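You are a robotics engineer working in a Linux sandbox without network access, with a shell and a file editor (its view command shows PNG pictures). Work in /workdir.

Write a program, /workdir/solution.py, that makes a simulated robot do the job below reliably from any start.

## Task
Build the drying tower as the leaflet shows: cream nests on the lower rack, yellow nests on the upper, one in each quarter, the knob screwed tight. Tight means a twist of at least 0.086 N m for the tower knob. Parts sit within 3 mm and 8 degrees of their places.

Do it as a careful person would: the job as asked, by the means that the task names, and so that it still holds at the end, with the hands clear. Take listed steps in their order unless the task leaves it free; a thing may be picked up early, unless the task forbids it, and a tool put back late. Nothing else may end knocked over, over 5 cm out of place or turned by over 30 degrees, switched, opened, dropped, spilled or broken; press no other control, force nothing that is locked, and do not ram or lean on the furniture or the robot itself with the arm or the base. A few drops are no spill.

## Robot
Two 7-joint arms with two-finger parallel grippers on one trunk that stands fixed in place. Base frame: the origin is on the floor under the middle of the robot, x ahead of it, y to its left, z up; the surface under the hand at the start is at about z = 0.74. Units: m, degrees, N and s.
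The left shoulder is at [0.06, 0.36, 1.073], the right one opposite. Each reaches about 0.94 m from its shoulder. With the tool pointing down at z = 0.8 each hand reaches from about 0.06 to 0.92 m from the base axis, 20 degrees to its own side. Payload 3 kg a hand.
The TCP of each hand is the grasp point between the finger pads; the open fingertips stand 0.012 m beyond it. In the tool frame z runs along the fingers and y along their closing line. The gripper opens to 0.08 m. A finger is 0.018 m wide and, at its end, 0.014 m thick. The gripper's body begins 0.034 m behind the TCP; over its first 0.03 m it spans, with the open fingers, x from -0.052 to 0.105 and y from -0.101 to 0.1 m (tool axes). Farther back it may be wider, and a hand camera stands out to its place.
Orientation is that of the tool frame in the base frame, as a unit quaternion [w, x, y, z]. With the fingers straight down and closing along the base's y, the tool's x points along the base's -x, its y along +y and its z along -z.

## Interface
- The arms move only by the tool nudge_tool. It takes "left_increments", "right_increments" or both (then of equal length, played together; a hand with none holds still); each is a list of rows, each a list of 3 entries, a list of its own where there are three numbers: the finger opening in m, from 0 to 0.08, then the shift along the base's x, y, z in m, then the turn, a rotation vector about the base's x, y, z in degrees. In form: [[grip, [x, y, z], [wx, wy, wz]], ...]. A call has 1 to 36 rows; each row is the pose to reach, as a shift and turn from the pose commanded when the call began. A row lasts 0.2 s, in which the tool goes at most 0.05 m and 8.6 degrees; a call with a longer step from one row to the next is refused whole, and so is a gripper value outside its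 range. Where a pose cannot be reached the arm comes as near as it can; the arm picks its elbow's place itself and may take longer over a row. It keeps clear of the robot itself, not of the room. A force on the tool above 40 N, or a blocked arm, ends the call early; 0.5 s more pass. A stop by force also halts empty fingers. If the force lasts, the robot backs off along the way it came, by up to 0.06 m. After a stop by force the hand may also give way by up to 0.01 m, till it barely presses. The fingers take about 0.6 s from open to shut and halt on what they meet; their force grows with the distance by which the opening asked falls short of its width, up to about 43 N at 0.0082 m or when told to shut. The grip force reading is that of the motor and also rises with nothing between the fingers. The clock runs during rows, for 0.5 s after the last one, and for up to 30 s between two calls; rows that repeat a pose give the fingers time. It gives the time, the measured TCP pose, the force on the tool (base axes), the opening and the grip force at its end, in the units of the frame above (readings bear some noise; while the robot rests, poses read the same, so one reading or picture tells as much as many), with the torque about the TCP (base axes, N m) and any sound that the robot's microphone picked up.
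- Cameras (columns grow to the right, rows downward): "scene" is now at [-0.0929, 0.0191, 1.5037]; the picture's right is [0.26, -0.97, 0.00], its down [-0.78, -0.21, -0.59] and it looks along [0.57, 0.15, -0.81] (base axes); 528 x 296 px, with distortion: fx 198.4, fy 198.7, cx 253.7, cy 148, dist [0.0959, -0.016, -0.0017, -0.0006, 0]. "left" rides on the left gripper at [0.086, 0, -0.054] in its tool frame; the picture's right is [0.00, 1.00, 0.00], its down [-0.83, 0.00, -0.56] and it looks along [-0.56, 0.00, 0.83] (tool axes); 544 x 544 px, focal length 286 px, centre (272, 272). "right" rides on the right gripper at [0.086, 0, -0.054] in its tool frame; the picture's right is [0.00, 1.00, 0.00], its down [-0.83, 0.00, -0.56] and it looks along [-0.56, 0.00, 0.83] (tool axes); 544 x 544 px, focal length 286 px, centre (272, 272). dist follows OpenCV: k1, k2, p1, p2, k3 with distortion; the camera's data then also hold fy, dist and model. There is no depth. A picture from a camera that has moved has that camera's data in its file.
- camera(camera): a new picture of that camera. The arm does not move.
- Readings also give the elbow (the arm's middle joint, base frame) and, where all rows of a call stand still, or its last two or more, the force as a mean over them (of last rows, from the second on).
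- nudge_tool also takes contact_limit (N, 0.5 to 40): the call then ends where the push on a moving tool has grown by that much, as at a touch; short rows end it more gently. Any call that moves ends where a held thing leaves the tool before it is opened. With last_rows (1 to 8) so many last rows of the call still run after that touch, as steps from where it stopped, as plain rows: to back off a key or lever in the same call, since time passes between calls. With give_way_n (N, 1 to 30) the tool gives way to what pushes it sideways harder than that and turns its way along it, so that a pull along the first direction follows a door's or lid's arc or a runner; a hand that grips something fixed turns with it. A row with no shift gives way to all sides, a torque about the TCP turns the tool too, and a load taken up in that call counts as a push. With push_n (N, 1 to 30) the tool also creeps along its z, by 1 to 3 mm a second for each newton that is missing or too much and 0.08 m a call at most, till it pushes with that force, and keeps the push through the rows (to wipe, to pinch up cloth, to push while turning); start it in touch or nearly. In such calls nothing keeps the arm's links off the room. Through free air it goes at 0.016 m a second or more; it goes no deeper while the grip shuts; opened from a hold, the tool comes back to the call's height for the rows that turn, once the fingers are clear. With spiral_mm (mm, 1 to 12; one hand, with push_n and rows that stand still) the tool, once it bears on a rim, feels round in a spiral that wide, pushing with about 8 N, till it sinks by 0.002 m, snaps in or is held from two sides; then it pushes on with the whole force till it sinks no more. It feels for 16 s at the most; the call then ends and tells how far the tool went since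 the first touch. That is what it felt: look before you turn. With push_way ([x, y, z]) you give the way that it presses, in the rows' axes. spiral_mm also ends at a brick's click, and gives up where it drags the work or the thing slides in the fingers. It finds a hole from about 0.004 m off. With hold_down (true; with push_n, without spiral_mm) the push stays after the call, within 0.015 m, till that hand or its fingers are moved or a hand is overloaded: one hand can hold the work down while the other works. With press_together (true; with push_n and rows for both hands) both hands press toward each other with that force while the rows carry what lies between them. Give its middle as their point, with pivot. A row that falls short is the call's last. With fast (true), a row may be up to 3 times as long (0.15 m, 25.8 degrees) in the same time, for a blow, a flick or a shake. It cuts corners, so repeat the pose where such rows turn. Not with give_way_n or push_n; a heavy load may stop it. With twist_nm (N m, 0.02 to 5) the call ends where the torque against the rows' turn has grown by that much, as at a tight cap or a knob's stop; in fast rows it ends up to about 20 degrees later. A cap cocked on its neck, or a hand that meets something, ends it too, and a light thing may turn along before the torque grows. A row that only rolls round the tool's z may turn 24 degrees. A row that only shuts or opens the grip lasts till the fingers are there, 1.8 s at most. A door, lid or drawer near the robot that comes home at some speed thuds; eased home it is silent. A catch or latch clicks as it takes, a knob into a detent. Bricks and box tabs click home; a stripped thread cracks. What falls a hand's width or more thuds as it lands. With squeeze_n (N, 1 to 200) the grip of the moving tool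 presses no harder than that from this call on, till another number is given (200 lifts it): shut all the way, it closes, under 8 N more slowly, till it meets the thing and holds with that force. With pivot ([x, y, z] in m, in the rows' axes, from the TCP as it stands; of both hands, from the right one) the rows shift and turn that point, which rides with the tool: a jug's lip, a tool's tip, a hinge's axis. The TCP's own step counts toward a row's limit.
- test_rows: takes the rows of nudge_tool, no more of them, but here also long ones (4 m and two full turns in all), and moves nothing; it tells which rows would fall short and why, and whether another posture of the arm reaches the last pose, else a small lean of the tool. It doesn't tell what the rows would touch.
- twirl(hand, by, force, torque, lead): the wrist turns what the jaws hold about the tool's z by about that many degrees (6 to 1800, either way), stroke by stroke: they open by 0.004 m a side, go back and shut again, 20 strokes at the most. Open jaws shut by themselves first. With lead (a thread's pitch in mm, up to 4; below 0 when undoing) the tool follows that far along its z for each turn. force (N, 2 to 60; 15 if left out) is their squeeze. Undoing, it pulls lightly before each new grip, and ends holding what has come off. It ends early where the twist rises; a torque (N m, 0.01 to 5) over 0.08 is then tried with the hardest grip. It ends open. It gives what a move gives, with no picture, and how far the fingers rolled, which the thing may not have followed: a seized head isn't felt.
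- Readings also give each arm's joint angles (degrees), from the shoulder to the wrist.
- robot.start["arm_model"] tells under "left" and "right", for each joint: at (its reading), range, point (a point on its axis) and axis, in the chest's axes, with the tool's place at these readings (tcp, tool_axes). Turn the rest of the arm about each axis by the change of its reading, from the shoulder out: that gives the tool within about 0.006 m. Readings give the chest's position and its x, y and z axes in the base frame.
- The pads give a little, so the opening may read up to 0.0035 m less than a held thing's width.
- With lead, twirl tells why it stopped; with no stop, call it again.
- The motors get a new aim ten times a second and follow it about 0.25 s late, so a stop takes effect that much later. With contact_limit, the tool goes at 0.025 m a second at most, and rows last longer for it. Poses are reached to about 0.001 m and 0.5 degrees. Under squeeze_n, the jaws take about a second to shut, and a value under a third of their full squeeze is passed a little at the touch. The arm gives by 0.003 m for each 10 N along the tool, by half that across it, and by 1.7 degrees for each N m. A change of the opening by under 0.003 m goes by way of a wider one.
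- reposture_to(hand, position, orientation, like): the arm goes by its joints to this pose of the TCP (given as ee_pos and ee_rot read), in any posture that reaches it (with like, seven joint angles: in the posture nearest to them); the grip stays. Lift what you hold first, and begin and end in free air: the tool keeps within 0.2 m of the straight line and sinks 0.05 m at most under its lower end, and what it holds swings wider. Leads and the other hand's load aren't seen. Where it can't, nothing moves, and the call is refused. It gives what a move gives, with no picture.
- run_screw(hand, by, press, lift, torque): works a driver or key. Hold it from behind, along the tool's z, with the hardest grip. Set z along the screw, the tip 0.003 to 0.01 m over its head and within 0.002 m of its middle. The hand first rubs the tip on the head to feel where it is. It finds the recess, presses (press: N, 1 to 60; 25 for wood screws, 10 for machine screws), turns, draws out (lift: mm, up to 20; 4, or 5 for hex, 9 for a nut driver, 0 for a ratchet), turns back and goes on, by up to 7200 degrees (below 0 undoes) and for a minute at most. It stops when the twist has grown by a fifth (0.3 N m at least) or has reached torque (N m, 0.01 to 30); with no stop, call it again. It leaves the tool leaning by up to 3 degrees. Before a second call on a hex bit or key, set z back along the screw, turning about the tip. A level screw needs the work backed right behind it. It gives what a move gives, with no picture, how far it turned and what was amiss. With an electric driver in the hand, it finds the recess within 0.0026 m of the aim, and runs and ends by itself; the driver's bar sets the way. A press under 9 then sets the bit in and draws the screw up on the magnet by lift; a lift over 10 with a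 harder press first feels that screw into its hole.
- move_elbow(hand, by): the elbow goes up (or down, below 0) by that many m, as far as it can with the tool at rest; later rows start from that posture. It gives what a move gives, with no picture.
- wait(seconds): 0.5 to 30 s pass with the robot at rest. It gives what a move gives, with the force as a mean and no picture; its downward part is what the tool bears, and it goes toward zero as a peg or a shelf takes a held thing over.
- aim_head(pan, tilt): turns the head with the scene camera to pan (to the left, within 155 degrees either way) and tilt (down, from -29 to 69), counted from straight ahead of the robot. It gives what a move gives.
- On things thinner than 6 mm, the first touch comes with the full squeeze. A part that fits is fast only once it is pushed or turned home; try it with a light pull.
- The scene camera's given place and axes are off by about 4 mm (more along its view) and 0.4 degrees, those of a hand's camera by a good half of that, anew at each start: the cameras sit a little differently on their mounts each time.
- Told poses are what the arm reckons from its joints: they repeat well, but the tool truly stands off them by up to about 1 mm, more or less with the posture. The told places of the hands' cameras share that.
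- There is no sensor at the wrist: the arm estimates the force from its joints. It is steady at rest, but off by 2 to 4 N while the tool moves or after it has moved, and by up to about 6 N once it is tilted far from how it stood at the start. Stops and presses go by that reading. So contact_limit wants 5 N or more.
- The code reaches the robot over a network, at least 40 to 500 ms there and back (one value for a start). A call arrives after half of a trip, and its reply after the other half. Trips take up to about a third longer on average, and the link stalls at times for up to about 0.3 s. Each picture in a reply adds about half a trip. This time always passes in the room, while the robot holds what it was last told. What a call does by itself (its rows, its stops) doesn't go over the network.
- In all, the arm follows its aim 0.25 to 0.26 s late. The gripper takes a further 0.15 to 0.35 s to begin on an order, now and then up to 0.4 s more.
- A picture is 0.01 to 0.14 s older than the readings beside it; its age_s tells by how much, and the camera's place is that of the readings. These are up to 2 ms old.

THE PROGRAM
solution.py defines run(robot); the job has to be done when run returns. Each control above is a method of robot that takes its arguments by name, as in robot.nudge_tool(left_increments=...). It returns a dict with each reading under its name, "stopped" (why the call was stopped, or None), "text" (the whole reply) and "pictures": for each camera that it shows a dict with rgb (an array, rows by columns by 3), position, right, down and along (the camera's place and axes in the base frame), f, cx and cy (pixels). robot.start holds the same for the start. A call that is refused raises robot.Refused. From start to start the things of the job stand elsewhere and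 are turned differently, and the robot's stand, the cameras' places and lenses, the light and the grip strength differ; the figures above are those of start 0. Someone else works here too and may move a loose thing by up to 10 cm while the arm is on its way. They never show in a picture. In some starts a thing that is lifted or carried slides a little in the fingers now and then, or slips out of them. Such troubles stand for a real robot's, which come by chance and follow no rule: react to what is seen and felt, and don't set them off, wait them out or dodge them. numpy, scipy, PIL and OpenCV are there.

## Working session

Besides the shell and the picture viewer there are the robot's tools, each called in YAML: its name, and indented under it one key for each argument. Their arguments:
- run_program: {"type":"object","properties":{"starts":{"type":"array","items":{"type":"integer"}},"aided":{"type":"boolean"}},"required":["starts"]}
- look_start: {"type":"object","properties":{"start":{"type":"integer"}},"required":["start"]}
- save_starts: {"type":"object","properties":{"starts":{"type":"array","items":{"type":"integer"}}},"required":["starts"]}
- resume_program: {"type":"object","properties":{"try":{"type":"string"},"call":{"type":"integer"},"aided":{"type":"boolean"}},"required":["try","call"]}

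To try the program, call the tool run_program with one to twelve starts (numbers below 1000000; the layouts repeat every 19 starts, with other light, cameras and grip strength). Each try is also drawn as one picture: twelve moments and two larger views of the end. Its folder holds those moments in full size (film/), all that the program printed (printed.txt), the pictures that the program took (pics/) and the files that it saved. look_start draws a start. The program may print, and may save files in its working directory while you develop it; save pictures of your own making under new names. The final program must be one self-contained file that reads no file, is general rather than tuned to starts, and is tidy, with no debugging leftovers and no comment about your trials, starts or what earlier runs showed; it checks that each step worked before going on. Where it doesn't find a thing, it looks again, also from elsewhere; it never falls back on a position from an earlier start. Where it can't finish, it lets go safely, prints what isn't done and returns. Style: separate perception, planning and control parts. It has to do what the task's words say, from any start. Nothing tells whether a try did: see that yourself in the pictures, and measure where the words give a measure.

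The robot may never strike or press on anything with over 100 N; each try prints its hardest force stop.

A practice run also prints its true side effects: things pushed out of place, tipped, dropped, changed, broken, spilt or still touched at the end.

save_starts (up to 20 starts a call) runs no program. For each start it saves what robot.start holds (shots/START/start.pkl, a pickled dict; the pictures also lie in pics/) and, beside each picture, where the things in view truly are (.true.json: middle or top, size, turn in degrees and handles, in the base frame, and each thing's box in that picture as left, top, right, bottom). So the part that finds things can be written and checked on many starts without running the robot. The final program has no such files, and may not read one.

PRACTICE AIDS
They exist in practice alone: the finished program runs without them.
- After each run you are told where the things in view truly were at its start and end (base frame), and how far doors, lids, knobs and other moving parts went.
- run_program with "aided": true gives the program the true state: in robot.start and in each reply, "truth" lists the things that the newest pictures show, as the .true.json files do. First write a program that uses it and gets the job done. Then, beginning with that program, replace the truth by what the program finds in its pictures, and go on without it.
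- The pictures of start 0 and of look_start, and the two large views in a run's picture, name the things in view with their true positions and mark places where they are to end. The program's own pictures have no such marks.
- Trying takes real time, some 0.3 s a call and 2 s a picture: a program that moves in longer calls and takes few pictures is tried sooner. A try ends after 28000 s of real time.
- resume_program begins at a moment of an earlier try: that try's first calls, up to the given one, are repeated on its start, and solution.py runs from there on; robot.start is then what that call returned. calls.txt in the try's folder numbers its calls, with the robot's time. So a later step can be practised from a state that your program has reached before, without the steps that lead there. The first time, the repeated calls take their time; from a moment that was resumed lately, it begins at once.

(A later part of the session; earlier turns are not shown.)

run_program:
  starts: [42,43,54,45,32,35,37,40,44,50,53,55]
  aided: true

```text
start 42: the program ran to its end; ended at 966 s after 402 calls; force stops 0; side effects: none; picture: runs/019_start42/film.png
truly, at the start (base frame, m): tower foot middle [0.652, 0.087, 0.796], turned -60.0 degrees; pink mesh rack middle [0.421, 0.39, 0.75], turned -95.0 degrees; cream steamed nest middle [0.393, -0.087, 0.748], turned 61.0 degrees; cream steamed nest middle [0.479, 0.025, 0.748], turned -165.0 degrees; cream steamed nest middle [0.497, 0.101, 0.748], turned 90.0 degrees; cream steamed nest middle [0.566, -0.099, 0.748], turned -80.0 degrees; pink mesh rack middle [0.633, 0.355, 0.75], turned -72.0 degrees; yellow steamed nest middle [0.553, -0.185, 0.748], turned -111.0 degrees; yellow steamed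 nest middle [0.344, -0.192, 0.748], turned 132.0 degrees; yellow steamed nest middle [0.659, -0.135, 0.748], turned 27.0 degrees; yellow steamed nest middle [0.621, -0.269, 0.748], turned -32.0 degrees; bamboo spacer middle [0.392, 0.08, 0.757], turned 79.0 degrees; tower knob middle [0.334, 0.112, 0.757], turned 107.0 degrees; slotted ribbon die middle [0.44, 0.58, 0.747], turned -60.0 degrees; lid middle [0.858, -0.5, 1.067], turned -80.0 degrees; ribbed sleeve middle [0.55, 0.58, 0.759], turned -90.0 degrees
truly, at the end (base frame, m): tower foot middle [0.629, 0.08, 0.796], turned -74.0 degrees; pink mesh rack middle [0.629, 0.08, 0.828], turned -104.0 degrees; cream steamed nest middle [0.584, 0.053, 0.776], turned 51.0 degrees; cream steamed nest middle [0.656, 0.033, 0.776], turned 130.0 degrees; pink mesh rack middle [0.63, 0.08, 0.774], turned -105.0 degrees; yellow steamed nest middle [0.657, 0.033, 0.83], turned -150.0 degrees; yellow steamed nest middle [0.675, 0.106, 0.83], turned 122.0 degrees; yellow steamed nest middle [0.582, 0.053, 0.83], turned 87.0 degrees; yellow steamed nest middle [0.602, 0.125, 0.83], turned 169.0 degrees; tower knob middle [0.629, 0.08, 0.855], turned 80.0 degrees; slotted ribbon die middle [0.44, 0.58, 0.747], turned -60.0 degrees; lid middle [0.638, -0.6, 0.888], turned -90.0 degrees; ribbed sleeve middle [0.55, 0.58, 0.759], turned -90.0 degrees; sample tin middle [0.638, -0.6, 0.84], turned -90.0 degrees; brass noodle die middle [0.4, 0.66, 0.747], turned -90.0 degrees; pipe barrel middle [0.62, 0.67, 0.792], turned -90.0 degrees
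troubles 4 | [402 966s] The tower is built and its knob is tight. | cpu 58

start 43: the program ran to its end; ended at 1276 s after 523 calls; force stops 0; side effects: none; picture: runs/019_start43/film.png
truly, at the start (base frame, m): tower foot middle [0.789, 0.085, 0.796], turned 158.0 degrees; pink mesh rack middle [0.538, 0.294, 0.75], turned 111.0 degrees; cream steamed nest middle [0.516, -0.069, 0.748], turned -159.0 degrees; cream steamed nest middle [0.718, -0.074, 0.748], turned -64.0 degrees; cream steamed nest middle [0.511, -0.288, 0.748], turned -122.0 degrees; cream steamed nest middle [0.772, -0.264, 0.748], turned -19.0 degrees; pink mesh rack middle [0.792, 0.34, 0.75], turned -80.0 degrees; yellow steamed nest middle [0.594, -0.155, 0.748], turned -161.0 degrees; yellow steamed nest middle [0.82, -0.148, 0.748], turned -175.0 degrees; yellow steamed nest middle [0.677, -0.185, 0.748], turned -112.0 degrees; yellow steamed nest middle [0.652, 0.037, 0.748], turned 0.0 degrees; bamboo spacer middle [0.628, 0.1, 0.757], turned 155.0 degrees; tower knob middle [0.545, 0.072, 0.757], turned -90.0 degrees; slotted ribbon die middle [0.59, 0.53, 0.747], turned -60.0 degrees; ribbed sleeve middle [0.7, 0.53, 0.759], turned -90.0 degrees; brass noodle die middle [0.55, 0.61, 0.747], turned -90.0 degrees
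truly, at the end (base frame, m): tower foot middle [0.659, 0.039, 0.796], turned 155.0 degrees; pink mesh rack middle [0.658, 0.039, 0.774], turned 87.0 degrees; cream steamed nest middle [0.623, 0.078, 0.776], turned -96.0 degrees; cream steamed nest middle [0.618, 0.004, 0.776], turned 30.0 degrees; cream steamed nest middle [0.694, 0.001, 0.776], turned -27.0 degrees; pink mesh rack middle [0.659, 0.039, 0.828], turned -93.0 degrees; yellow steamed nest middle [0.698, 0.075, 0.83], turned -150.0 degrees; yellow steamed nest middle [0.619, 0.005, 0.83], turned -142.0 degrees; yellow steamed nest middle [0.623, 0.079, 0.83], turned -121.0 degrees; yellow steamed nest middle [0.693, 0.001, 0.83], turned -17.0 degrees; tower knob middle [0.659, 0.039, 0.855], turned 159.0 degrees; slotted ribbon die middle [0.59, 0.53, 0.747], turned -60.0 degrees; brass noodle die middle [0.55, 0.61, 0.747], turned -90.0 degrees; lock ring middle [0.55, 0.7, 0.748], turned -90.0 degrees; ribbed sleeve middle [0.7, 0.53, 0.759], turned -90.0 degrees
troubles 5 | [523 1276s] The tower is built and its knob is tight. | cpu 71

start 54: the program ran to its end; ended at 2033 s after 910 calls; force stops 0; side effects: none; picture: runs/019_start54/film.png
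truly, at the start (base frame, m): tower foot middle [0.618, -0.036, 0.796], turned -97.0 degrees; pink mesh rack middle [0.523, 0.24, 0.75], turned 96.0 degrees; cream steamed nest middle [0.57, -0.317, 0.748], turned 180.0 degrees; cream steamed nest middle [0.728, -0.204, 0.748], turned -25.0 degrees; cream steamed nest middle [0.841, -0.284, 0.748], turned -116.0 degrees; cream steamed nest middle [0.475, -0.17, 0.748], turned -30.0 degrees; pink mesh rack middle [0.742, 0.277, 0.75], turned -1.0 degrees; yellow steamed nest middle [0.739, -0.309, 0.748], turned -142.0 degrees; yellow steamed nest middle [0.586, -0.222, 0.748], turned -73.0 degrees; yellow steamed nest middle [0.661, -0.354, 0.748], turned 1.0 degrees; yellow steamed nest middle [0.745, -0.037, 0.748], turned 74.0 degrees; bamboo spacer middle [0.469, 0.01, 0.757], turned 126.0 degrees; tower knob middle [0.462, -0.058, 0.757], turned 162.0 degrees; slotted ribbon die middle [0.54, 0.48, 0.747], turned -60.0 degrees; ribbed sleeve middle [0.65, 0.48, 0.759], turned -90.0 degrees
truly, at the end (base frame, m): tower foot middle [0.615, -0.037, 0.796], turned -97.0 degrees; pink mesh rack middle [0.556, 0.042, 0.771], turned 108.0 degrees; cream steamed nest middle [0.57, -0.317, 0.748], turned 180.0 degrees; cream steamed nest middle [0.728, -0.204, 0.748], turned -25.0 degrees; cream steamed nest middle [0.841, -0.284, 0.748], turned -116.0 degrees; cream steamed nest middle [0.475, -0.17, 0.748], turned -30.0 degrees; pink mesh rack middle [0.615, -0.037, 0.794], turned -91.0 degrees; yellow steamed nest middle [0.739, -0.309, 0.748], turned -142.0 degrees; yellow steamed nest middle [0.586, -0.222, 0.748], turned -73.0 degrees; yellow steamed nest middle [0.661, -0.354, 0.748], turned 1.0 degrees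; yellow steamed nest middle [0.745, -0.037, 0.748], turned 74.0 degrees; bamboo spacer middle [0.457, 0.015, 0.757], turned 159.0 degrees; tower knob middle [0.436, -0.079, 0.757], turned -163.0 degrees; slotted ribbon die middle [0.54, 0.48, 0.747], turned -60.0 degrees; brass noodle die middle [0.5, 0.56, 0.747], turned -90.0 degrees; lock ring middle [0.5, 0.65, 0.748], turned -90.0 degrees
troubles 11 | [910 2033s] Not done: rack, cream nest, cream nest, cream nest, cream nest, spacer, rack, yellow nest, yellow nest, yellow nest, yellow nest, knob. | cpu 319

start 45: the program ran to its end; ended at 1657 s after 684 calls; force stops 0; side effects: none; picture: runs/019_start45/film.png
truly, at the start (base frame, m): tower foot middle [0.642, -0.087, 0.796], turned 98.0 degrees; pink mesh rack middle [0.416, 0.223, 0.75], turned -93.0 degrees; cream steamed nest middle [0.505, 0.031, 0.748], turned 106.0 degrees; cream steamed nest middle [0.46, -0.053, 0.748], turned -34.0 degrees; cream steamed nest middle [0.527, -0.341, 0.748], turned -123.0 degrees; cream steamed nest middle [0.69, -0.28, 0.748], turned -153.0 degrees; pink mesh rack middle [0.653, 0.142, 0.75], turned -90.0 degrees; yellow steamed nest middle [0.362, -0.039, 0.748], turned 133.0 degrees; yellow steamed nest middle [0.438, -0.384, 0.748], turned 166.0 degrees; yellow steamed nest middle [0.609, -0.356, 0.748], turned 179.0 degrees; yellow steamed nest middle [0.501, -0.227, 0.748], turned 149.0 degrees; bamboo spacer middle [0.376, 0.036, 0.757], turned -107.0 degrees; tower knob middle [0.421, -0.234, 0.757], turned -95.0 degrees; lid middle [0.638, -0.75, 0.888], turned -90.0 degrees; sample tin middle [0.638, -0.75, 0.84], turned -90.0 degrees; sunflower oil bottle middle [0.858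, -0.65, 0.936], turned -80.0 degrees
truly, at the end (base frame, m): tower foot middle [0.627, -0.08, 0.796], turned 93.0 degrees; pink mesh rack middle [0.628, -0.08, 0.828], turned -97.0 degrees; cream steamed nest middle [0.587, -0.113, 0.776], turned 35.0 degrees; cream steamed nest middle [0.661, -0.121, 0.776], turned -77.0 degrees; cream steamed nest middle [0.595, -0.039, 0.776], turned -89.0 degrees; pink mesh rack middle [0.628, -0.08, 0.774], turned -96.0 degrees; yellow steamed nest middle [0.587, -0.111, 0.83], turned 130.0 degrees; yellow steamed nest middle [0.66, -0.121, 0.83], turned 173.0 degrees; yellow steamed nest middle [0.598, -0.039, 0.83], turned -132.0 degrees; yellow steamed nest middle [0.669, -0.048, 0.83], turned 138.0 degrees; tower knob middle [0.627, -0.08, 0.855], turned -114.0 degrees; slotted ribbon die middle [0.44, 0.43, 0.747], turned -60.0 degrees; brass noodle die middle [0.4, 0.51, 0.747], turned -90.0 degrees; ribbed sleeve middle [0.55, 0.43, 0.759], turned -90.0 degrees; lock ring middle [0.4, 0.6, 0.748], turned -90.0 degrees; pipe barrel middle [0.62, 0.52, 0.792], turned -90.0 degrees
troubles 6 | [684 1657s] The tower is built and its knob is tight. | cpu 93

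start 32: the program ran to its end; ended at 1486 s after 602 calls; force stops 0; side effects: none; picture: runs/019_start32/film.png
truly, at the start (base frame, m): tower foot middle [0.51, 0.04, 0.796], turned 175.0 degrees; pink mesh rack middle [0.417, 0.278, 0.75], turned -88.0 degrees; cream steamed nest middle [0.444, -0.267, 0.748], turned -135.0 degrees; cream steamed nest middle [0.735, -0.258, 0.748], turned -8.0 degrees; cream steamed nest middle [0.38, -0.05, 0.748], turned -15.0 degrees; cream steamed nest middle [0.671, -0.101, 0.748], turned 69.0 degrees; pink mesh rack middle [0.635, 0.246, 0.75], turned -72.0 degrees; yellow steamed nest middle [0.648, -0.185, 0.748], turned 98.0 degrees; yellow steamed nest middle [0.522, -0.142, 0.748], turned -31.0 degrees; yellow steamed nest middle [0.564, -0.267, 0.748], turned -88.0 degrees; yellow steamed nest middle [0.679, 0.024, 0.748], turned -113.0 degrees; bamboo spacer middle [0.404, -0.123, 0.757], turned 63.0 degrees; tower knob middle [0.351, 0.092, 0.757], turned 73.0 degrees
truly, at the end (base frame, m): pink mesh rack middle [0.508, 0.042, 0.774], turned -91.0 degrees; pink mesh rack middle [0.507, 0.041, 0.828], turned 0.0 degrees; yellow steamed nest middle [0.545, 0.004, 0.83], turned 75.0 degrees; yellow steamed nest middle [0.47, 0.003, 0.83], turned -58.0 degrees; yellow steamed nest middle [0.469, 0.077, 0.83], turned -93.0 degrees; yellow steamed nest middle [0.544, 0.077, 0.83], turned 153.0 degrees; tower knob middle [0.508, 0.041, 0.855], turned 55.0 degrees; slotted ribbon die middle [0.44, 0.53, 0.747], turned -60.0 degrees; brass noodle die middle [0.4, 0.61, 0.747], turned -90.0 degrees; ribbed sleeve middle [0.55, 0.53, 0.759], turned -90.0 degrees; lid middle [0.638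, -0.65, 0.888], turned -90.0 degrees; sample tin middle [0.638, -0.65, 0.84], turned -90.0 degrees; lock ring middle [0.4, 0.7, 0.748], turned -90.0 degrees; pipe barrel middle [0.62, 0.62, 0.792], turned -90.0 degrees
troubles 7 | [602 1486s] The tower is built and its knob is tight. | cpu 83

start 35: the program ran to its end; ended at 1229 s after 508 calls; force stops 0; side effects: none; picture: runs/019_start35/film.png
truly, at the start (base frame, m): tower foot middle [0.618, -0.036, 0.796], turned -97.0 degrees; pink mesh rack middle [0.523, 0.24, 0.75], turned 96.0 degrees; cream steamed nest middle [0.57, -0.317, 0.748], turned 180.0 degrees; cream steamed nest middle [0.728, -0.204, 0.748], turned -25.0 degrees; cream steamed nest middle [0.841, -0.284, 0.748], turned -116.0 degrees; cream steamed nest middle [0.475, -0.17, 0.748], turned -30.0 degrees; pink mesh rack middle [0.742, 0.277, 0.75], turned -1.0 degrees; yellow steamed nest middle [0.739, -0.309, 0.748], turned -142.0 degrees; yellow steamed nest middle [0.586, -0.222, 0.748], turned -73.0 degrees; yellow steamed nest middle [0.661, -0.354, 0.748], turned 1.0 degrees; yellow steamed nest middle [0.745, -0.037, 0.748], turned 74.0 degrees; bamboo spacer middle [0.469, 0.01, 0.757], turned 126.0 degrees; tower knob middle [0.462, -0.058, 0.757], turned 162.0 degrees; slotted ribbon die middle [0.54, 0.48, 0.747], turned -60.0 degrees; ribbed sleeve middle [0.65, 0.48, 0.759], turned -90.0 degrees; lid middle [0.738, -0.7, 0.888], turned -90.0 degrees
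truly, at the end (base frame, m): tower foot middle [0.617, -0.037, 0.796], turned -99.0 degrees; pink mesh rack middle [0.616, -0.036, 0.774], turned 87.0 degrees; cream steamed nest middle [0.652, -0.076, 0.776], turned -161.0 degrees; cream steamed nest middle [0.58, 0.003, 0.776], turned -22.0 degrees; cream steamed nest middle [0.578, -0.072, 0.776], turned 76.0 degrees; pink mesh rack middle [0.617, -0.037, 0.828], turned -93.0 degrees; yellow steamed nest middle [0.582, 0.003, 0.83], turned -179.0 degrees; yellow steamed nest middle [0.656, -0.002, 0.83], turned -91.0 degrees; yellow steamed nest middle [0.577, -0.072, 0.83], turned -57.0 degrees; yellow steamed nest middle [0.652, -0.075, 0.83], turned -149.0 degrees; tower knob middle [0.617, -0.037, 0.855], turned 142.0 degrees; slotted ribbon die middle [0.54, 0.48, 0.747], turned -60.0 degrees; brass noodle die middle [0.5, 0.56, 0.747], turned -90.0 degrees; lock ring middle [0.5, 0.65, 0.748], turned -90.0 degrees; ribbed sleeve middle [0.65, 0.48, 0.759], turned -90.0 degrees
troubles 4 | [508 1229s] The tower is built and its knob is tight. | cpu 63

start 37: the program ran to its end; ended at 1155 s after 509 calls; force stops 0; side effects: none; picture: runs/019_start37/film.png
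truly, at the start (base frame, m): tower foot middle [0.544, 0.092, 0.796], turned -64.0 degrees; pink mesh rack middle [0.415, 0.405, 0.75], turned -89.0 degrees; cream steamed nest middle [0.369, 0.073, 0.748], turned 104.0 degrees; cream steamed nest middle [0.356, -0.194, 0.748], turned -144.0 degrees; cream steamed nest middle [0.389, -0.108, 0.748], turned 32.0 degrees; cream steamed nest middle [0.642, -0.096, 0.748], turned -107.0 degrees; pink mesh rack middle [0.653, 0.312, 0.75], turned 85.0 degrees; yellow steamed nest middle [0.695, 0.011, 0.748], turned -166.0 degrees; yellow steamed nest middle [0.489, -0.158, 0.748], turned 132.0 degrees; yellow steamed nest middle [0.524, -0.253, 0.748], turned -46.0 degrees; yellow steamed nest middle [0.661, -0.207, 0.748], turned 49.0 degrees; bamboo spacer middle [0.375, -0.024, 0.757], turned -114.0 degrees; tower knob middle [0.487, 0.276, 0.757], turned -97.0 degrees; leaflet middle [0.869, 0.091, 0.873], turned -90.0 degrees; ribbed sleeve middle [0.55, 0.58, 0.759], turned -90.0 degrees; slotted ribbon die middle [0.44, 0.58, 0.747], turned -60.0 degrees
truly, at the end (base frame, m): pink mesh rack middle [0.539, 0.091, 0.828], turned -102.0 degrees; cream steamed nest middle [0.496, 0.062, 0.776], turned -161.0 degrees; pink mesh rack middle [0.539, 0.092, 0.774], turned 78.0 degrees; yellow steamed nest middle [0.567, 0.048, 0.83], turned 49.0 degrees; yellow steamed nest middle [0.582, 0.119, 0.83], turned 124.0 degrees; yellow steamed nest middle [0.496, 0.062, 0.83], turned -113.0 degrees; yellow steamed nest middle [0.51, 0.136, 0.83], turned 22.0 degrees; tower knob middle [0.539, 0.092, 0.855], turned -123.0 degrees; slotted ribbon die middle [0.44, 0.58, 0.747], turned -60.0 degrees; lid middle [0.638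, -0.6, 0.888], turned -90.0 degrees; ribbed sleeve middle [0.55, 0.58, 0.759], turned -90.0 degrees; brass noodle die middle [0.4, 0.66, 0.747], turned -90.0 degrees; sample tin middle [0.638, -0.6, 0.84], turned -90.0 degrees; pipe barrel middle [0.62, 0.67, 0.792], turned -90.0 degrees; lock ring middle [0.4, 0.75, 0.748], turned -90.0 degrees
troubles 6 | [509 1155s] The tower is built and its knob is tight. | cpu 67

start 40: the program ran to its end; ended at 844 s after 355 calls; force stops 0; side effects: none; picture: runs/019_start40/film.png
truly, at the start (base frame, m): tower foot middle [0.652, -0.061, 0.796], turned 154.0 degrees; pink mesh rack middle [0.444, 0.195, 0.75], turned -79.0 degrees; cream steamed nest middle [0.349, -0.223, 0.748], turned 168.0 degrees; cream steamed nest middle [0.352, -0.118, 0.748], turned -172.0 degrees; cream steamed nest middle [0.433, -0.368, 0.748], turned 160.0 degrees; cream steamed nest middle [0.631, -0.21, 0.748], turned 153.0 degrees; pink mesh rack middle [0.668, 0.262, 0.75], turned 1.0 degrees; yellow steamed nest middle [0.468, -0.271, 0.748], turned -29.0 degrees; yellow steamed nest middle [0.352, -0.303, 0.748], turned 69.0 degrees; yellow steamed nest middle [0.425, -0.119, 0.748], turned 86.0 degrees; yellow steamed nest middle [0.507, -0.172, 0.748], turned -42.0 degrees; bamboo spacer middle [0.606, 0.139, 0.757], turned 178.0 degrees; tower knob middle [0.461, -0.051, 0.757], turned -55.0 degrees; ribbed sleeve middle [0.55, 0.43, 0.759], turned -90.0 degrees; slotted ribbon die middle [0.44, 0.43, 0.747], turned -60.0 degrees; pipe barrel middle [0.62, 0.52, 0.792], turned -90.0 degrees
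truly, at the end (base frame, m): tower foot middle [0.652, -0.061, 0.796], turned 154.0 degrees; pink mesh rack middle [0.652, -0.061, 0.774], turned -90.0 degrees; cream steamed nest middle [0.36, -0.171, 0.748], turned -73.0 degrees; cream steamed nest middle [0.69, -0.023, 0.776], turned -157.0 degrees; cream steamed nest middle [0.615, -0.023, 0.776], turned 176.0 degrees; cream steamed nest middle [0.69, -0.099, 0.776], turned -82.0 degrees; pink mesh rack middle [0.668, 0.262, 0.75], turned 1.0 degrees; yellow steamed nest middle [0.468, -0.271, 0.748], turned -29.0 degrees; yellow steamed nest middle [0.352, -0.303, 0.748], turned 69.0 degrees; yellow steamed nest middle [0.425, -0.119, 0.748], turned 86.0 degrees; yellow steamed nest middle [0.507, -0.172, 0.748], turned -42.0 degrees; bamboo spacer middle [0.606, 0.139, 0.757], turned 178.0 degrees; tower knob middle [0.461, -0.051, 0.757], turned -55.0 degrees; slotted ribbon die middle [0.44, 0.43, 0.747], turned -60.0 degrees; brass noodle die middle [0.4, 0.51, 0.747], turned -90.0 degrees; ribbed sleeve middle [0.55, 0.43, 0.759], turned -90.0 degrees
troubles 14 | [355 844s] Not done: cream nest, spacer, rack, yellow nest, yellow nest, yellow nest, yellow nest, knob. | cpu 107

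start 44: the program ran to its end; ended at 1137 s after 435 calls; force stops 0; side effects: none; picture: runs/019_start44/film.png
truly, at the start (base frame, m): tower foot middle [0.679, -0.023, 0.796], turned 88.0 degrees; pink mesh rack middle [0.525, 0.304, 0.75], turned -84.0 degrees; cream steamed nest middle [0.455, -0.1, 0.748], turned 88.0 degrees; cream steamed nest middle [0.611, -0.299, 0.748], turned -102.0 degrees; cream steamed nest middle [0.519, -0.231, 0.748], turned -106.0 degrees; cream steamed nest middle [0.532, 0.103, 0.748], turned -4.0 degrees; pink mesh rack middle [0.738, 0.271, 0.75], turned -73.0 degrees; yellow steamed nest middle [0.781, -0.22, 0.748], turned -22.0 degrees; yellow steamed nest middle [0.436, -0.244, 0.748], turned -40.0 degrees; yellow steamed nest middle [0.802, -0.001, 0.748], turned -124.0 degrees; yellow steamed nest middle [0.814, -0.11, 0.748], turned -105.0 degrees; bamboo spacer middle [0.615, -0.147, 0.757], turned -177.0 degrees; tower knob middle [0.43, 0.025, 0.757], turned -27.0 degrees; lid middle [0.738, -0.65, 0.888], turned -90.0 degrees
truly, at the end (base frame, m): tower foot middle [0.678, -0.024, 0.796], turned 88.0 degrees; pink mesh rack middle [0.678, -0.025, 0.828], turned 0.0 degrees; cream steamed nest middle [0.715, 0.013, 0.776], turned 73.0 degrees; cream steamed nest middle [0.715, -0.062, 0.776], turned -46.0 degrees; cream steamed nest middle [0.64, -0.061, 0.776], turned -61.0 degrees; cream steamed nest middle [0.64, 0.013, 0.776], turned 41.0 degrees; pink mesh rack middle [0.678, -0.024, 0.774], turned -90.0 degrees; yellow steamed nest middle [0.641, 0.012, 0.83], turned -58.0 degrees; yellow steamed nest middle [0.715, 0.012, 0.83], turned -35.0 degrees; yellow steamed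 nest middle [0.64, -0.062, 0.83], turned -9.0 degrees; yellow steamed nest middle [0.714, -0.062, 0.83], turned -50.0 degrees; tower knob middle [0.678, -0.024, 0.855], turned -45.0 degrees; slotted ribbon die middle [0.54, 0.53, 0.747], turned -60.0 degrees; brass noodle die middle [0.5, 0.61, 0.747], turned -90.0 degrees; ribbed sleeve middle [0.65, 0.53, 0.759], turned -90.0 degrees; lock ring middle [0.5, 0.7, 0.748], turned -90.0 degrees
troubles 5 | [435 1137s] The tower is built and its knob is tight. | cpu 60

start 50: the program ran to its end; ended at 1251 s after 570 calls; force stops 0; side effects: none; picture: runs/019_start50/film.png
truly, at the start (base frame, m): tower foot middle [0.569, 0.068, 0.796], turned 92.0 degrees; pink mesh rack middle [0.519, 0.291, 0.75], turned 39.0 degrees; cream steamed nest middle [0.45, -0.166, 0.748], turned 17.0 degrees; cream steamed nest middle [0.743, -0.208, 0.748], turned 6.0 degrees; cream steamed nest middle [0.591, -0.233, 0.748], turned 3.0 degrees; cream steamed nest middle [0.682, -0.289, 0.748], turned -77.0 degrees; pink mesh rack middle [0.771, 0.327, 0.75], turned 87.0 degrees; yellow steamed nest middle [0.789, 0.008, 0.748], turned 162.0 degrees; yellow steamed nest middle [0.513, -0.278, 0.748], turned -110.0 degrees; yellow steamed nest middle [0.666, -0.19, 0.748], turned -101.0 degrees; yellow steamed nest middle [0.844, -0.265, 0.748], turned -41.0 degrees; bamboo spacer middle [0.548, -0.091, 0.757], turned 51.0 degrees; tower knob middle [0.698, -0.117, 0.757], turned 150.0 degrees; ribbed sleeve middle [0.65, 0.53, 0.759], turned -90.0 degrees; leaflet middle [0.988, 0.003, 0.873], turned -90.0 degrees; slotted ribbon die middle [0.54, 0.53, 0.747], turned -60.0 degrees
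truly, at the end (base frame, m): tower foot middle [0.569, 0.068, 0.796], turned 91.0 degrees; pink mesh rack middle [0.569, 0.068, 0.774], turned -2.0 degrees; cream steamed nest middle [0.607, 0.104, 0.776], turned 18.0 degrees; cream steamed nest middle [0.534, 0.106, 0.776], turned -43.0 degrees; cream steamed nest middle [0.53, 0.032, 0.776], turned 82.0 degrees; pink mesh rack middle [0.569, 0.068, 0.828], turned 88.0 degrees; yellow steamed nest middle [0.533, 0.106, 0.83], turned 69.0 degrees; yellow steamed nest middle [0.604, 0.031, 0.83], turned -107.0 degrees; yellow steamed nest middle [0.607, 0.105, 0.83], turned -97.0 degrees; yellow steamed nest middle [0.53, 0.033, 0.83], turned 54.0 degrees; tower knob middle [0.569, 0.068, 0.855], turned 39.0 degrees; slotted ribbon die middle [0.54, 0.53, 0.747], turned -60.0 degrees; brass noodle die middle [0.5, 0.61, 0.747], turned -90.0 degrees; ribbed sleeve middle [0.65, 0.53, 0.759], turned -90.0 degrees; lock ring middle [0.5, 0.7, 0.748], turned -90.0 degrees
troubles 5 | [570 1251s] The tower is built and its knob is tight. | cpu 81

start 53: the program ran to its end; ended at 1343 s after 547 calls; force stops 0; side effects: none; picture: runs/019_start53/film.png
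truly, at the start (base frame, m): tower foot middle [0.726, 0.095, 0.796], turned 170.0 degrees; pink mesh rack middle [0.524, 0.42, 0.75], turned -94.0 degrees; cream steamed nest middle [0.727, -0.04, 0.748], turned -96.0 degrees; cream steamed nest middle [0.676, -0.166, 0.748], turned 97.0 degrees; cream steamed nest middle [0.658, -0.254, 0.748], turned -60.0 degrees; cream steamed nest middle [0.592, 0.195, 0.748], turned 134.0 degrees; pink mesh rack middle [0.753, 0.356, 0.75], turned -88.0 degrees; yellow steamed nest middle [0.611, -0.047, 0.748], turned -110.0 degrees; yellow steamed nest middle [0.588, -0.136, 0.748], turned 38.0 degrees; yellow steamed nest middle [0.75, -0.137, 0.748], turned -7.0 degrees; yellow steamed nest middle [0.868, -0.157, 0.748], turned -68.0 degrees; bamboo spacer middle [0.585, 0.046, 0.757], turned 173.0 degrees; tower knob middle [0.513, -0.152, 0.757], turned -126.0 degrees; lid middle [0.738, -0.6, 0.888], turned -90.0 degrees; sample tin middle [0.738, -0.6, 0.84], turned -90.0 degrees; sunflower oil bottle middle [0.958, -0.5, 0.936], turned -80.0 degrees
truly, at the end (base frame, m): pink mesh rack middle [0.564, 0.073, 0.828], turned 163.0 degrees; cream steamed nest middle [0.535, 0.119, 0.776], turned -91.0 degrees; cream steamed nest middle [0.521, 0.044, 0.776], turned 92.0 degrees; pink mesh rack middle [0.564, 0.074, 0.774], turned -100.0 degrees; yellow steamed nest middle [0.539, 0.118, 0.83], turned -89.0 degrees; yellow steamed nest middle [0.518, 0.046, 0.83], turned 17.0 degrees; yellow steamed nest middle [0.59, 0.028, 0.83], turned -27.0 degrees; yellow steamed nest middle [0.612, 0.099, 0.83], turned -59.0 degrees; tower knob middle [0.564, 0.074, 0.855], turned -151.0 degrees; slotted ribbon die middle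 [0.54, 0.58, 0.747], turned -60.0 degrees; brass noodle die middle [0.5, 0.66, 0.747], turned -90.0 degrees; ribbed sleeve middle [0.65, 0.58, 0.759], turned -90.0 degrees; lid middle [0.738, -0.6, 0.888], turned -90.0 degrees
troubles 6 | [547 1343s] The tower is built and its knob is tight. | cpu 69

start 55: the program ran to its end; ended at 1512 s after 650 calls; force stops 0; side effects: none; picture: runs/019_start55/film.png
truly, at the start (base frame, m): tower foot middle [0.727, 0.018, 0.796], turned 31.0 degrees; pink mesh rack middle [0.517, 0.352, 0.75], turned -85.0 degrees; cream steamed nest middle [0.472, 0.049, 0.748], turned 79.0 degrees; cream steamed nest middle [0.492, -0.097, 0.748], turned -127.0 degrees; cream steamed nest middle [0.638, -0.155, 0.748], turned -104.0 degrees; cream steamed nest middle [0.777, -0.132, 0.748], turned -1.0 degrees; pink mesh rack middle [0.727, 0.28, 0.75], turned -86.0 degrees; yellow steamed nest middle [0.577, 0.076, 0.748], turned -179.0 degrees; yellow steamed nest middle [0.712, -0.206, 0.748], turned -178.0 degrees; yellow steamed nest middle [0.466, -0.208, 0.748], turned 56.0 degrees; yellow steamed nest middle [0.803, -0.288, 0.748], turned 31.0 degrees; bamboo spacer middle [0.588, 0.017, 0.757], turned 152.0 degrees; tower knob middle [0.59, 0.177, 0.757], turned 131.0 degrees; ribbed sleeve middle [0.65, 0.53, 0.759], turned -90.0 degrees; slotted ribbon die middle [0.54, 0.53, 0.747], turned -60.0 degrees; pipe barrel middle [0.72, 0.62, 0.792], turned -90.0 degrees
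truly, at the end (base frame, m): tower foot middle [0.681, -0.002, 0.796], turned 31.0 degrees; pink mesh rack middle [0.681, -0.001, 0.828], turned -90.0 degrees; cream steamed nest middle [0.642, -0.039, 0.776], turned 83.0 degrees; cream steamed nest middle [0.644, 0.037, 0.776], turned -142.0 degrees; cream steamed nest middle [0.716, -0.038, 0.776], turned 101.0 degrees; cream steamed nest middle [0.717, 0.035, 0.776], turned -98.0 degrees; pink mesh rack middle [0.68, -0.001, 0.774], turned -90.0 degrees; yellow steamed nest middle [0.719, 0.034, 0.83], turned -90.0 degrees; yellow steamed nest middle [0.643, -0.036, 0.83], turned -153.0 degrees; yellow steamed nest middle [0.644, 0.036, 0.83], turned 61.0 degrees; yellow steamed nest middle [0.719, -0.037, 0.83], turned 57.0 degrees; tower knob middle [0.692, -0.07, 0.843], turned -52.0 degrees; slotted ribbon die middle [0.54, 0.53, 0.747], turned -60.0 degrees; brass noodle die middle [0.5, 0.61, 0.747], turned -90.0 degrees; ribbed sleeve middle [0.65, 0.53, 0.759], turned -90.0 degrees; lock ring middle [0.5, 0.7, 0.748], turned -90.0 degrees
troubles 11 | [650 1511s] Not done: knob. | cpu 105
```

```bash
cd /workdir; ls; ls runs | tail -20; wc -l src/*; cat runs/019_start40/log.txt | head -150
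```

```text
dev
pics
runs
shots
solution.py
src
start0
018_start43
018_start45
018_start46
018_start48
018_start49
018_start51
018_start52
018_start54
019_start32
019_start35
019_start37
019_start40
019_start42
019_start43
019_start44
019_start45
019_start50
019_start53
019_start54
019_start55
  136 src/0_head.py
  503 src/1_perception.py
  575 src/2_planning.py
  156 src/3_control.py
  486 src/4_job.py
 1856 total
[32 71s] stock [('rac', 0.669, 0.261, 0.74), ('rac', 0.445, 0.194, 0.74), ('cre', 0.631, -0.21, 0.74), ('cre', 0.433, -0.369, 0.74), ('cre', 0.353, -0.12, 0.74), ('cre', 0.349, -0.225, 0.74), ('yel', 0.469, -0.272, 0.74), ('yel', 0.426, -0.121, 0.74), ('yel', 0.507, -0.173, 0.74), ('yel', 0.354, -0.304, 0.74), ('spa', 0.607, 0.137, 0.74), ('kno', 0.461, -0.052, 0.74)] []
[48 118s] The rack went 9.2 mm down the rod.
[73 160s] A cream nest lies 1.0 mm from its place.
[94 200s] A cream nest lies 0.8 mm from its place.
[106 227s] INJECTED DROP cream nest [ 6.9000e-01 -9.8000e-02  8.3000e-01 -4.4667e+01 -1.9000e-02]
[106 227s] Trouble: the cream nest was let go.
[119 254s] stock [('rac', 0.669, 0.261, 0.74), ('cre', 0.349, -0.224, 0.74), ('yel', 0.469, -0.272, 0.74), ('yel', 0.507, -0.173, 0.74), ('yel', 0.426, -0.121, 0.74), ('yel', 0.354, -0.304, 0.74), ('spa', 0.607, 0.137, 0.74), ('kno', 0.461, -0.052, 0.74), ('cre', 0.615, -0.023, 0.768), ('cre', 0.692, -0.024, 0.768)] ['cream nest']
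[124 274s] fallen cream nest [ 0.679 -0.12   0.783] (array([ 0.6792, -0.1176,  0.783 ]), array([-0.09,  0.2 ,  0.98]))
[124 274s] Moving a cream nest aside.
[131 297s] Trouble: the hand touched something on its way to the cream nest.
[143 321s] stock [('rac', 0.668, 0.261, 0.74), ('cre', 0.349, -0.225, 0.74), ('yel', 0.468, -0.272, 0.74), ('yel', 0.507, -0.173, 0.74), ('yel', 0.426, -0.121, 0.74), ('yel', 0.354, -0.304, 0.74), ('spa', 0.606, 0.137, 0.74), ('kno', 0.461, -0.052, 0.74), ('cre', 0.615, -0.023, 0.768), ('cre', 0.692, -0.024, 0.768)] ['cream nest']
[150 346s] fallen cream nest [ 0.682 -0.12   0.779] (array([ 0.6792, -0.1178,  0.7834]), array([-0.09,  0.2 ,  0.97]))
[150 346s] Moving a cream nest aside.
[154 359s] Trouble: the hand touched something on its way to the cream nest.
[167 387s] stock [('rac', 0.669, 0.261, 0.74), ('cre', 0.349, -0.225, 0.74), ('yel', 0.469, -0.272, 0.74), ('yel', 0.426, -0.121, 0.74), ('yel', 0.507, -0.173, 0.74), ('yel', 0.354, -0.304, 0.74), ('spa', 0.607, 0.137, 0.74), ('kno', 0.461, -0.052, 0.74), ('cre', 0.615, -0.023, 0.768), ('cre', 0.692, -0.024, 0.768)] ['cream nest']
[174 411s] fallen cream nest [ 0.679 -0.12   0.782] (array([ 0.6789, -0.1173,  0.7833]), array([-0.1 ,  0.2 ,  0.97]))
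[174 411s] Moving a cream nest aside.
[180 433s] Trouble: the hand touched something on its way to the cream nest.
[192 458s] stock [('rac', 0.669, 0.261, 0.74), ('cre', 0.349, -0.225, 0.74), ('yel', 0.468, -0.272, 0.74), ('yel', 0.507, -0.173, 0.74), ('yel', 0.426, -0.121, 0.74), ('yel', 0.353, -0.304, 0.74), ('spa', 0.607, 0.137, 0.74), ('kno', 0.46, -0.052, 0.74), ('cre', 0.691, -0.023, 0.768), ('cre', 0.614, -0.023, 0.768)] ['cream nest']
[197 478s] fallen cream nest [ 0.679 -0.119  0.783] (array([ 0.6785, -0.1173,  0.7829]), array([-0.09,  0.21,  0.97]))
[197 478s] Moving a cream nest aside.
[201 491s] Trouble: the hand touched something on its way to the cream nest.
[214 520s] stock [('rac', 0.669, 0.261, 0.74), ('cre', 0.349, -0.224, 0.74), ('yel', 0.426, -0.121, 0.74), ('yel', 0.468, -0.272, 0.74), ('yel', 0.507, -0.173, 0.74), ('yel', 0.353, -0.304, 0.74), ('spa', 0.607, 0.137, 0.74), ('kno', 0.46, -0.052, 0.74), ('cre', 0.615, -0.023, 0.768), ('cre', 0.692, -0.023, 0.768)] ['cream nest']
[221 544s] fallen cream nest [ 0.681 -0.12   0.779] (array([ 0.6787, -0.1172,  0.7829]), array([-0.09,  0.21,  0.97]))
[221 544s] Moving a cream nest aside.
[227 565s] Trouble: the hand touched something on its way to the cream nest.
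[240 592s] stock [('rac', 0.669, 0.261, 0.74), ('cre', 0.349, -0.225, 0.74), ('yel', 0.468, -0.272, 0.74), ('yel', 0.426, -0.121, 0.74), ('yel', 0.507, -0.173, 0.74), ('yel', 0.354, -0.304, 0.74), ('spa', 0.607, 0.138, 0.74), ('kno', 0.46, -0.052, 0.74), ('cre', 0.615, -0.023, 0.768), ('cre', 0.691, -0.024, 0.768)] ['cream nest']
[245 611s] fallen cream nest [ 0.679 -0.119  0.782] (array([ 0.6784, -0.1171,  0.7832]), array([-0.09,  0.2 ,  0.98]))
[245 611s] Moving a cream nest aside.
[249 622s] Trouble: the hand touched something on its way to the cream nest.
[262 651s] stock [('rac', 0.669, 0.261, 0.74), ('cre', 0.349, -0.225, 0.74), ('yel', 0.468, -0.272, 0.74), ('yel', 0.507, -0.173, 0.74), ('yel', 0.426, -0.121, 0.74), ('yel', 0.353, -0.304, 0.74), ('spa', 0.607, 0.137, 0.74), ('kno', 0.46, -0.052, 0.74), ('cre', 0.614, -0.023, 0.768), ('cre', 0.691, -0.023, 0.768)] ['cream nest']
[271 679s] fallen cream nest [ 0.678 -0.119  0.781] (array([ 0.6782, -0.1167,  0.7834]), array([-0.09,  0.19,  0.98]))
[271 679s] Moving a cream nest aside.
[297 734s] stock [('rac', 0.669, 0.261, 0.74), ('cre', 0.663, -0.243, 0.74), ('cre', 0.349, -0.225, 0.74), ('yel', 0.468, -0.272, 0.74), ('yel', 0.507, -0.173, 0.74), ('yel', 0.426, -0.121, 0.74), ('yel', 0.354, -0.304, 0.74), ('spa', 0.607, 0.138, 0.74), ('kno', 0.46, -0.052, 0.74), ('cre', 0.614, -0.023, 0.768), ('cre', 0.691, -0.023, 0.768)] []
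[303 753s] A cream nest lies 1.0 mm from its place.
[309 770s] A cream nest lies 0.7 mm from its place.
[331 809s] A cream nest lies 1.2 mm from its place.
[340 825s] Bringing a cream nest nearer.
[349 838s] Trouble: the right hand fell short of its goal.
[350 839s] Trouble: the right hand fell short of its goal.
[351 840s] Trouble: the right hand fell short of its goal.
[352 841s] Trouble: the right hand fell short of its goal.
[353 842s] Trouble: the right hand fell short of its goal.
[354 843s] Trouble: the right hand fell short of its goal.
[355 844s] Trouble: the right hand fell short of its goal.
[355 844s] Not done: cream nest, spacer, rack, yellow nest, yellow nest, yellow nest, yellow nest, knob.
```

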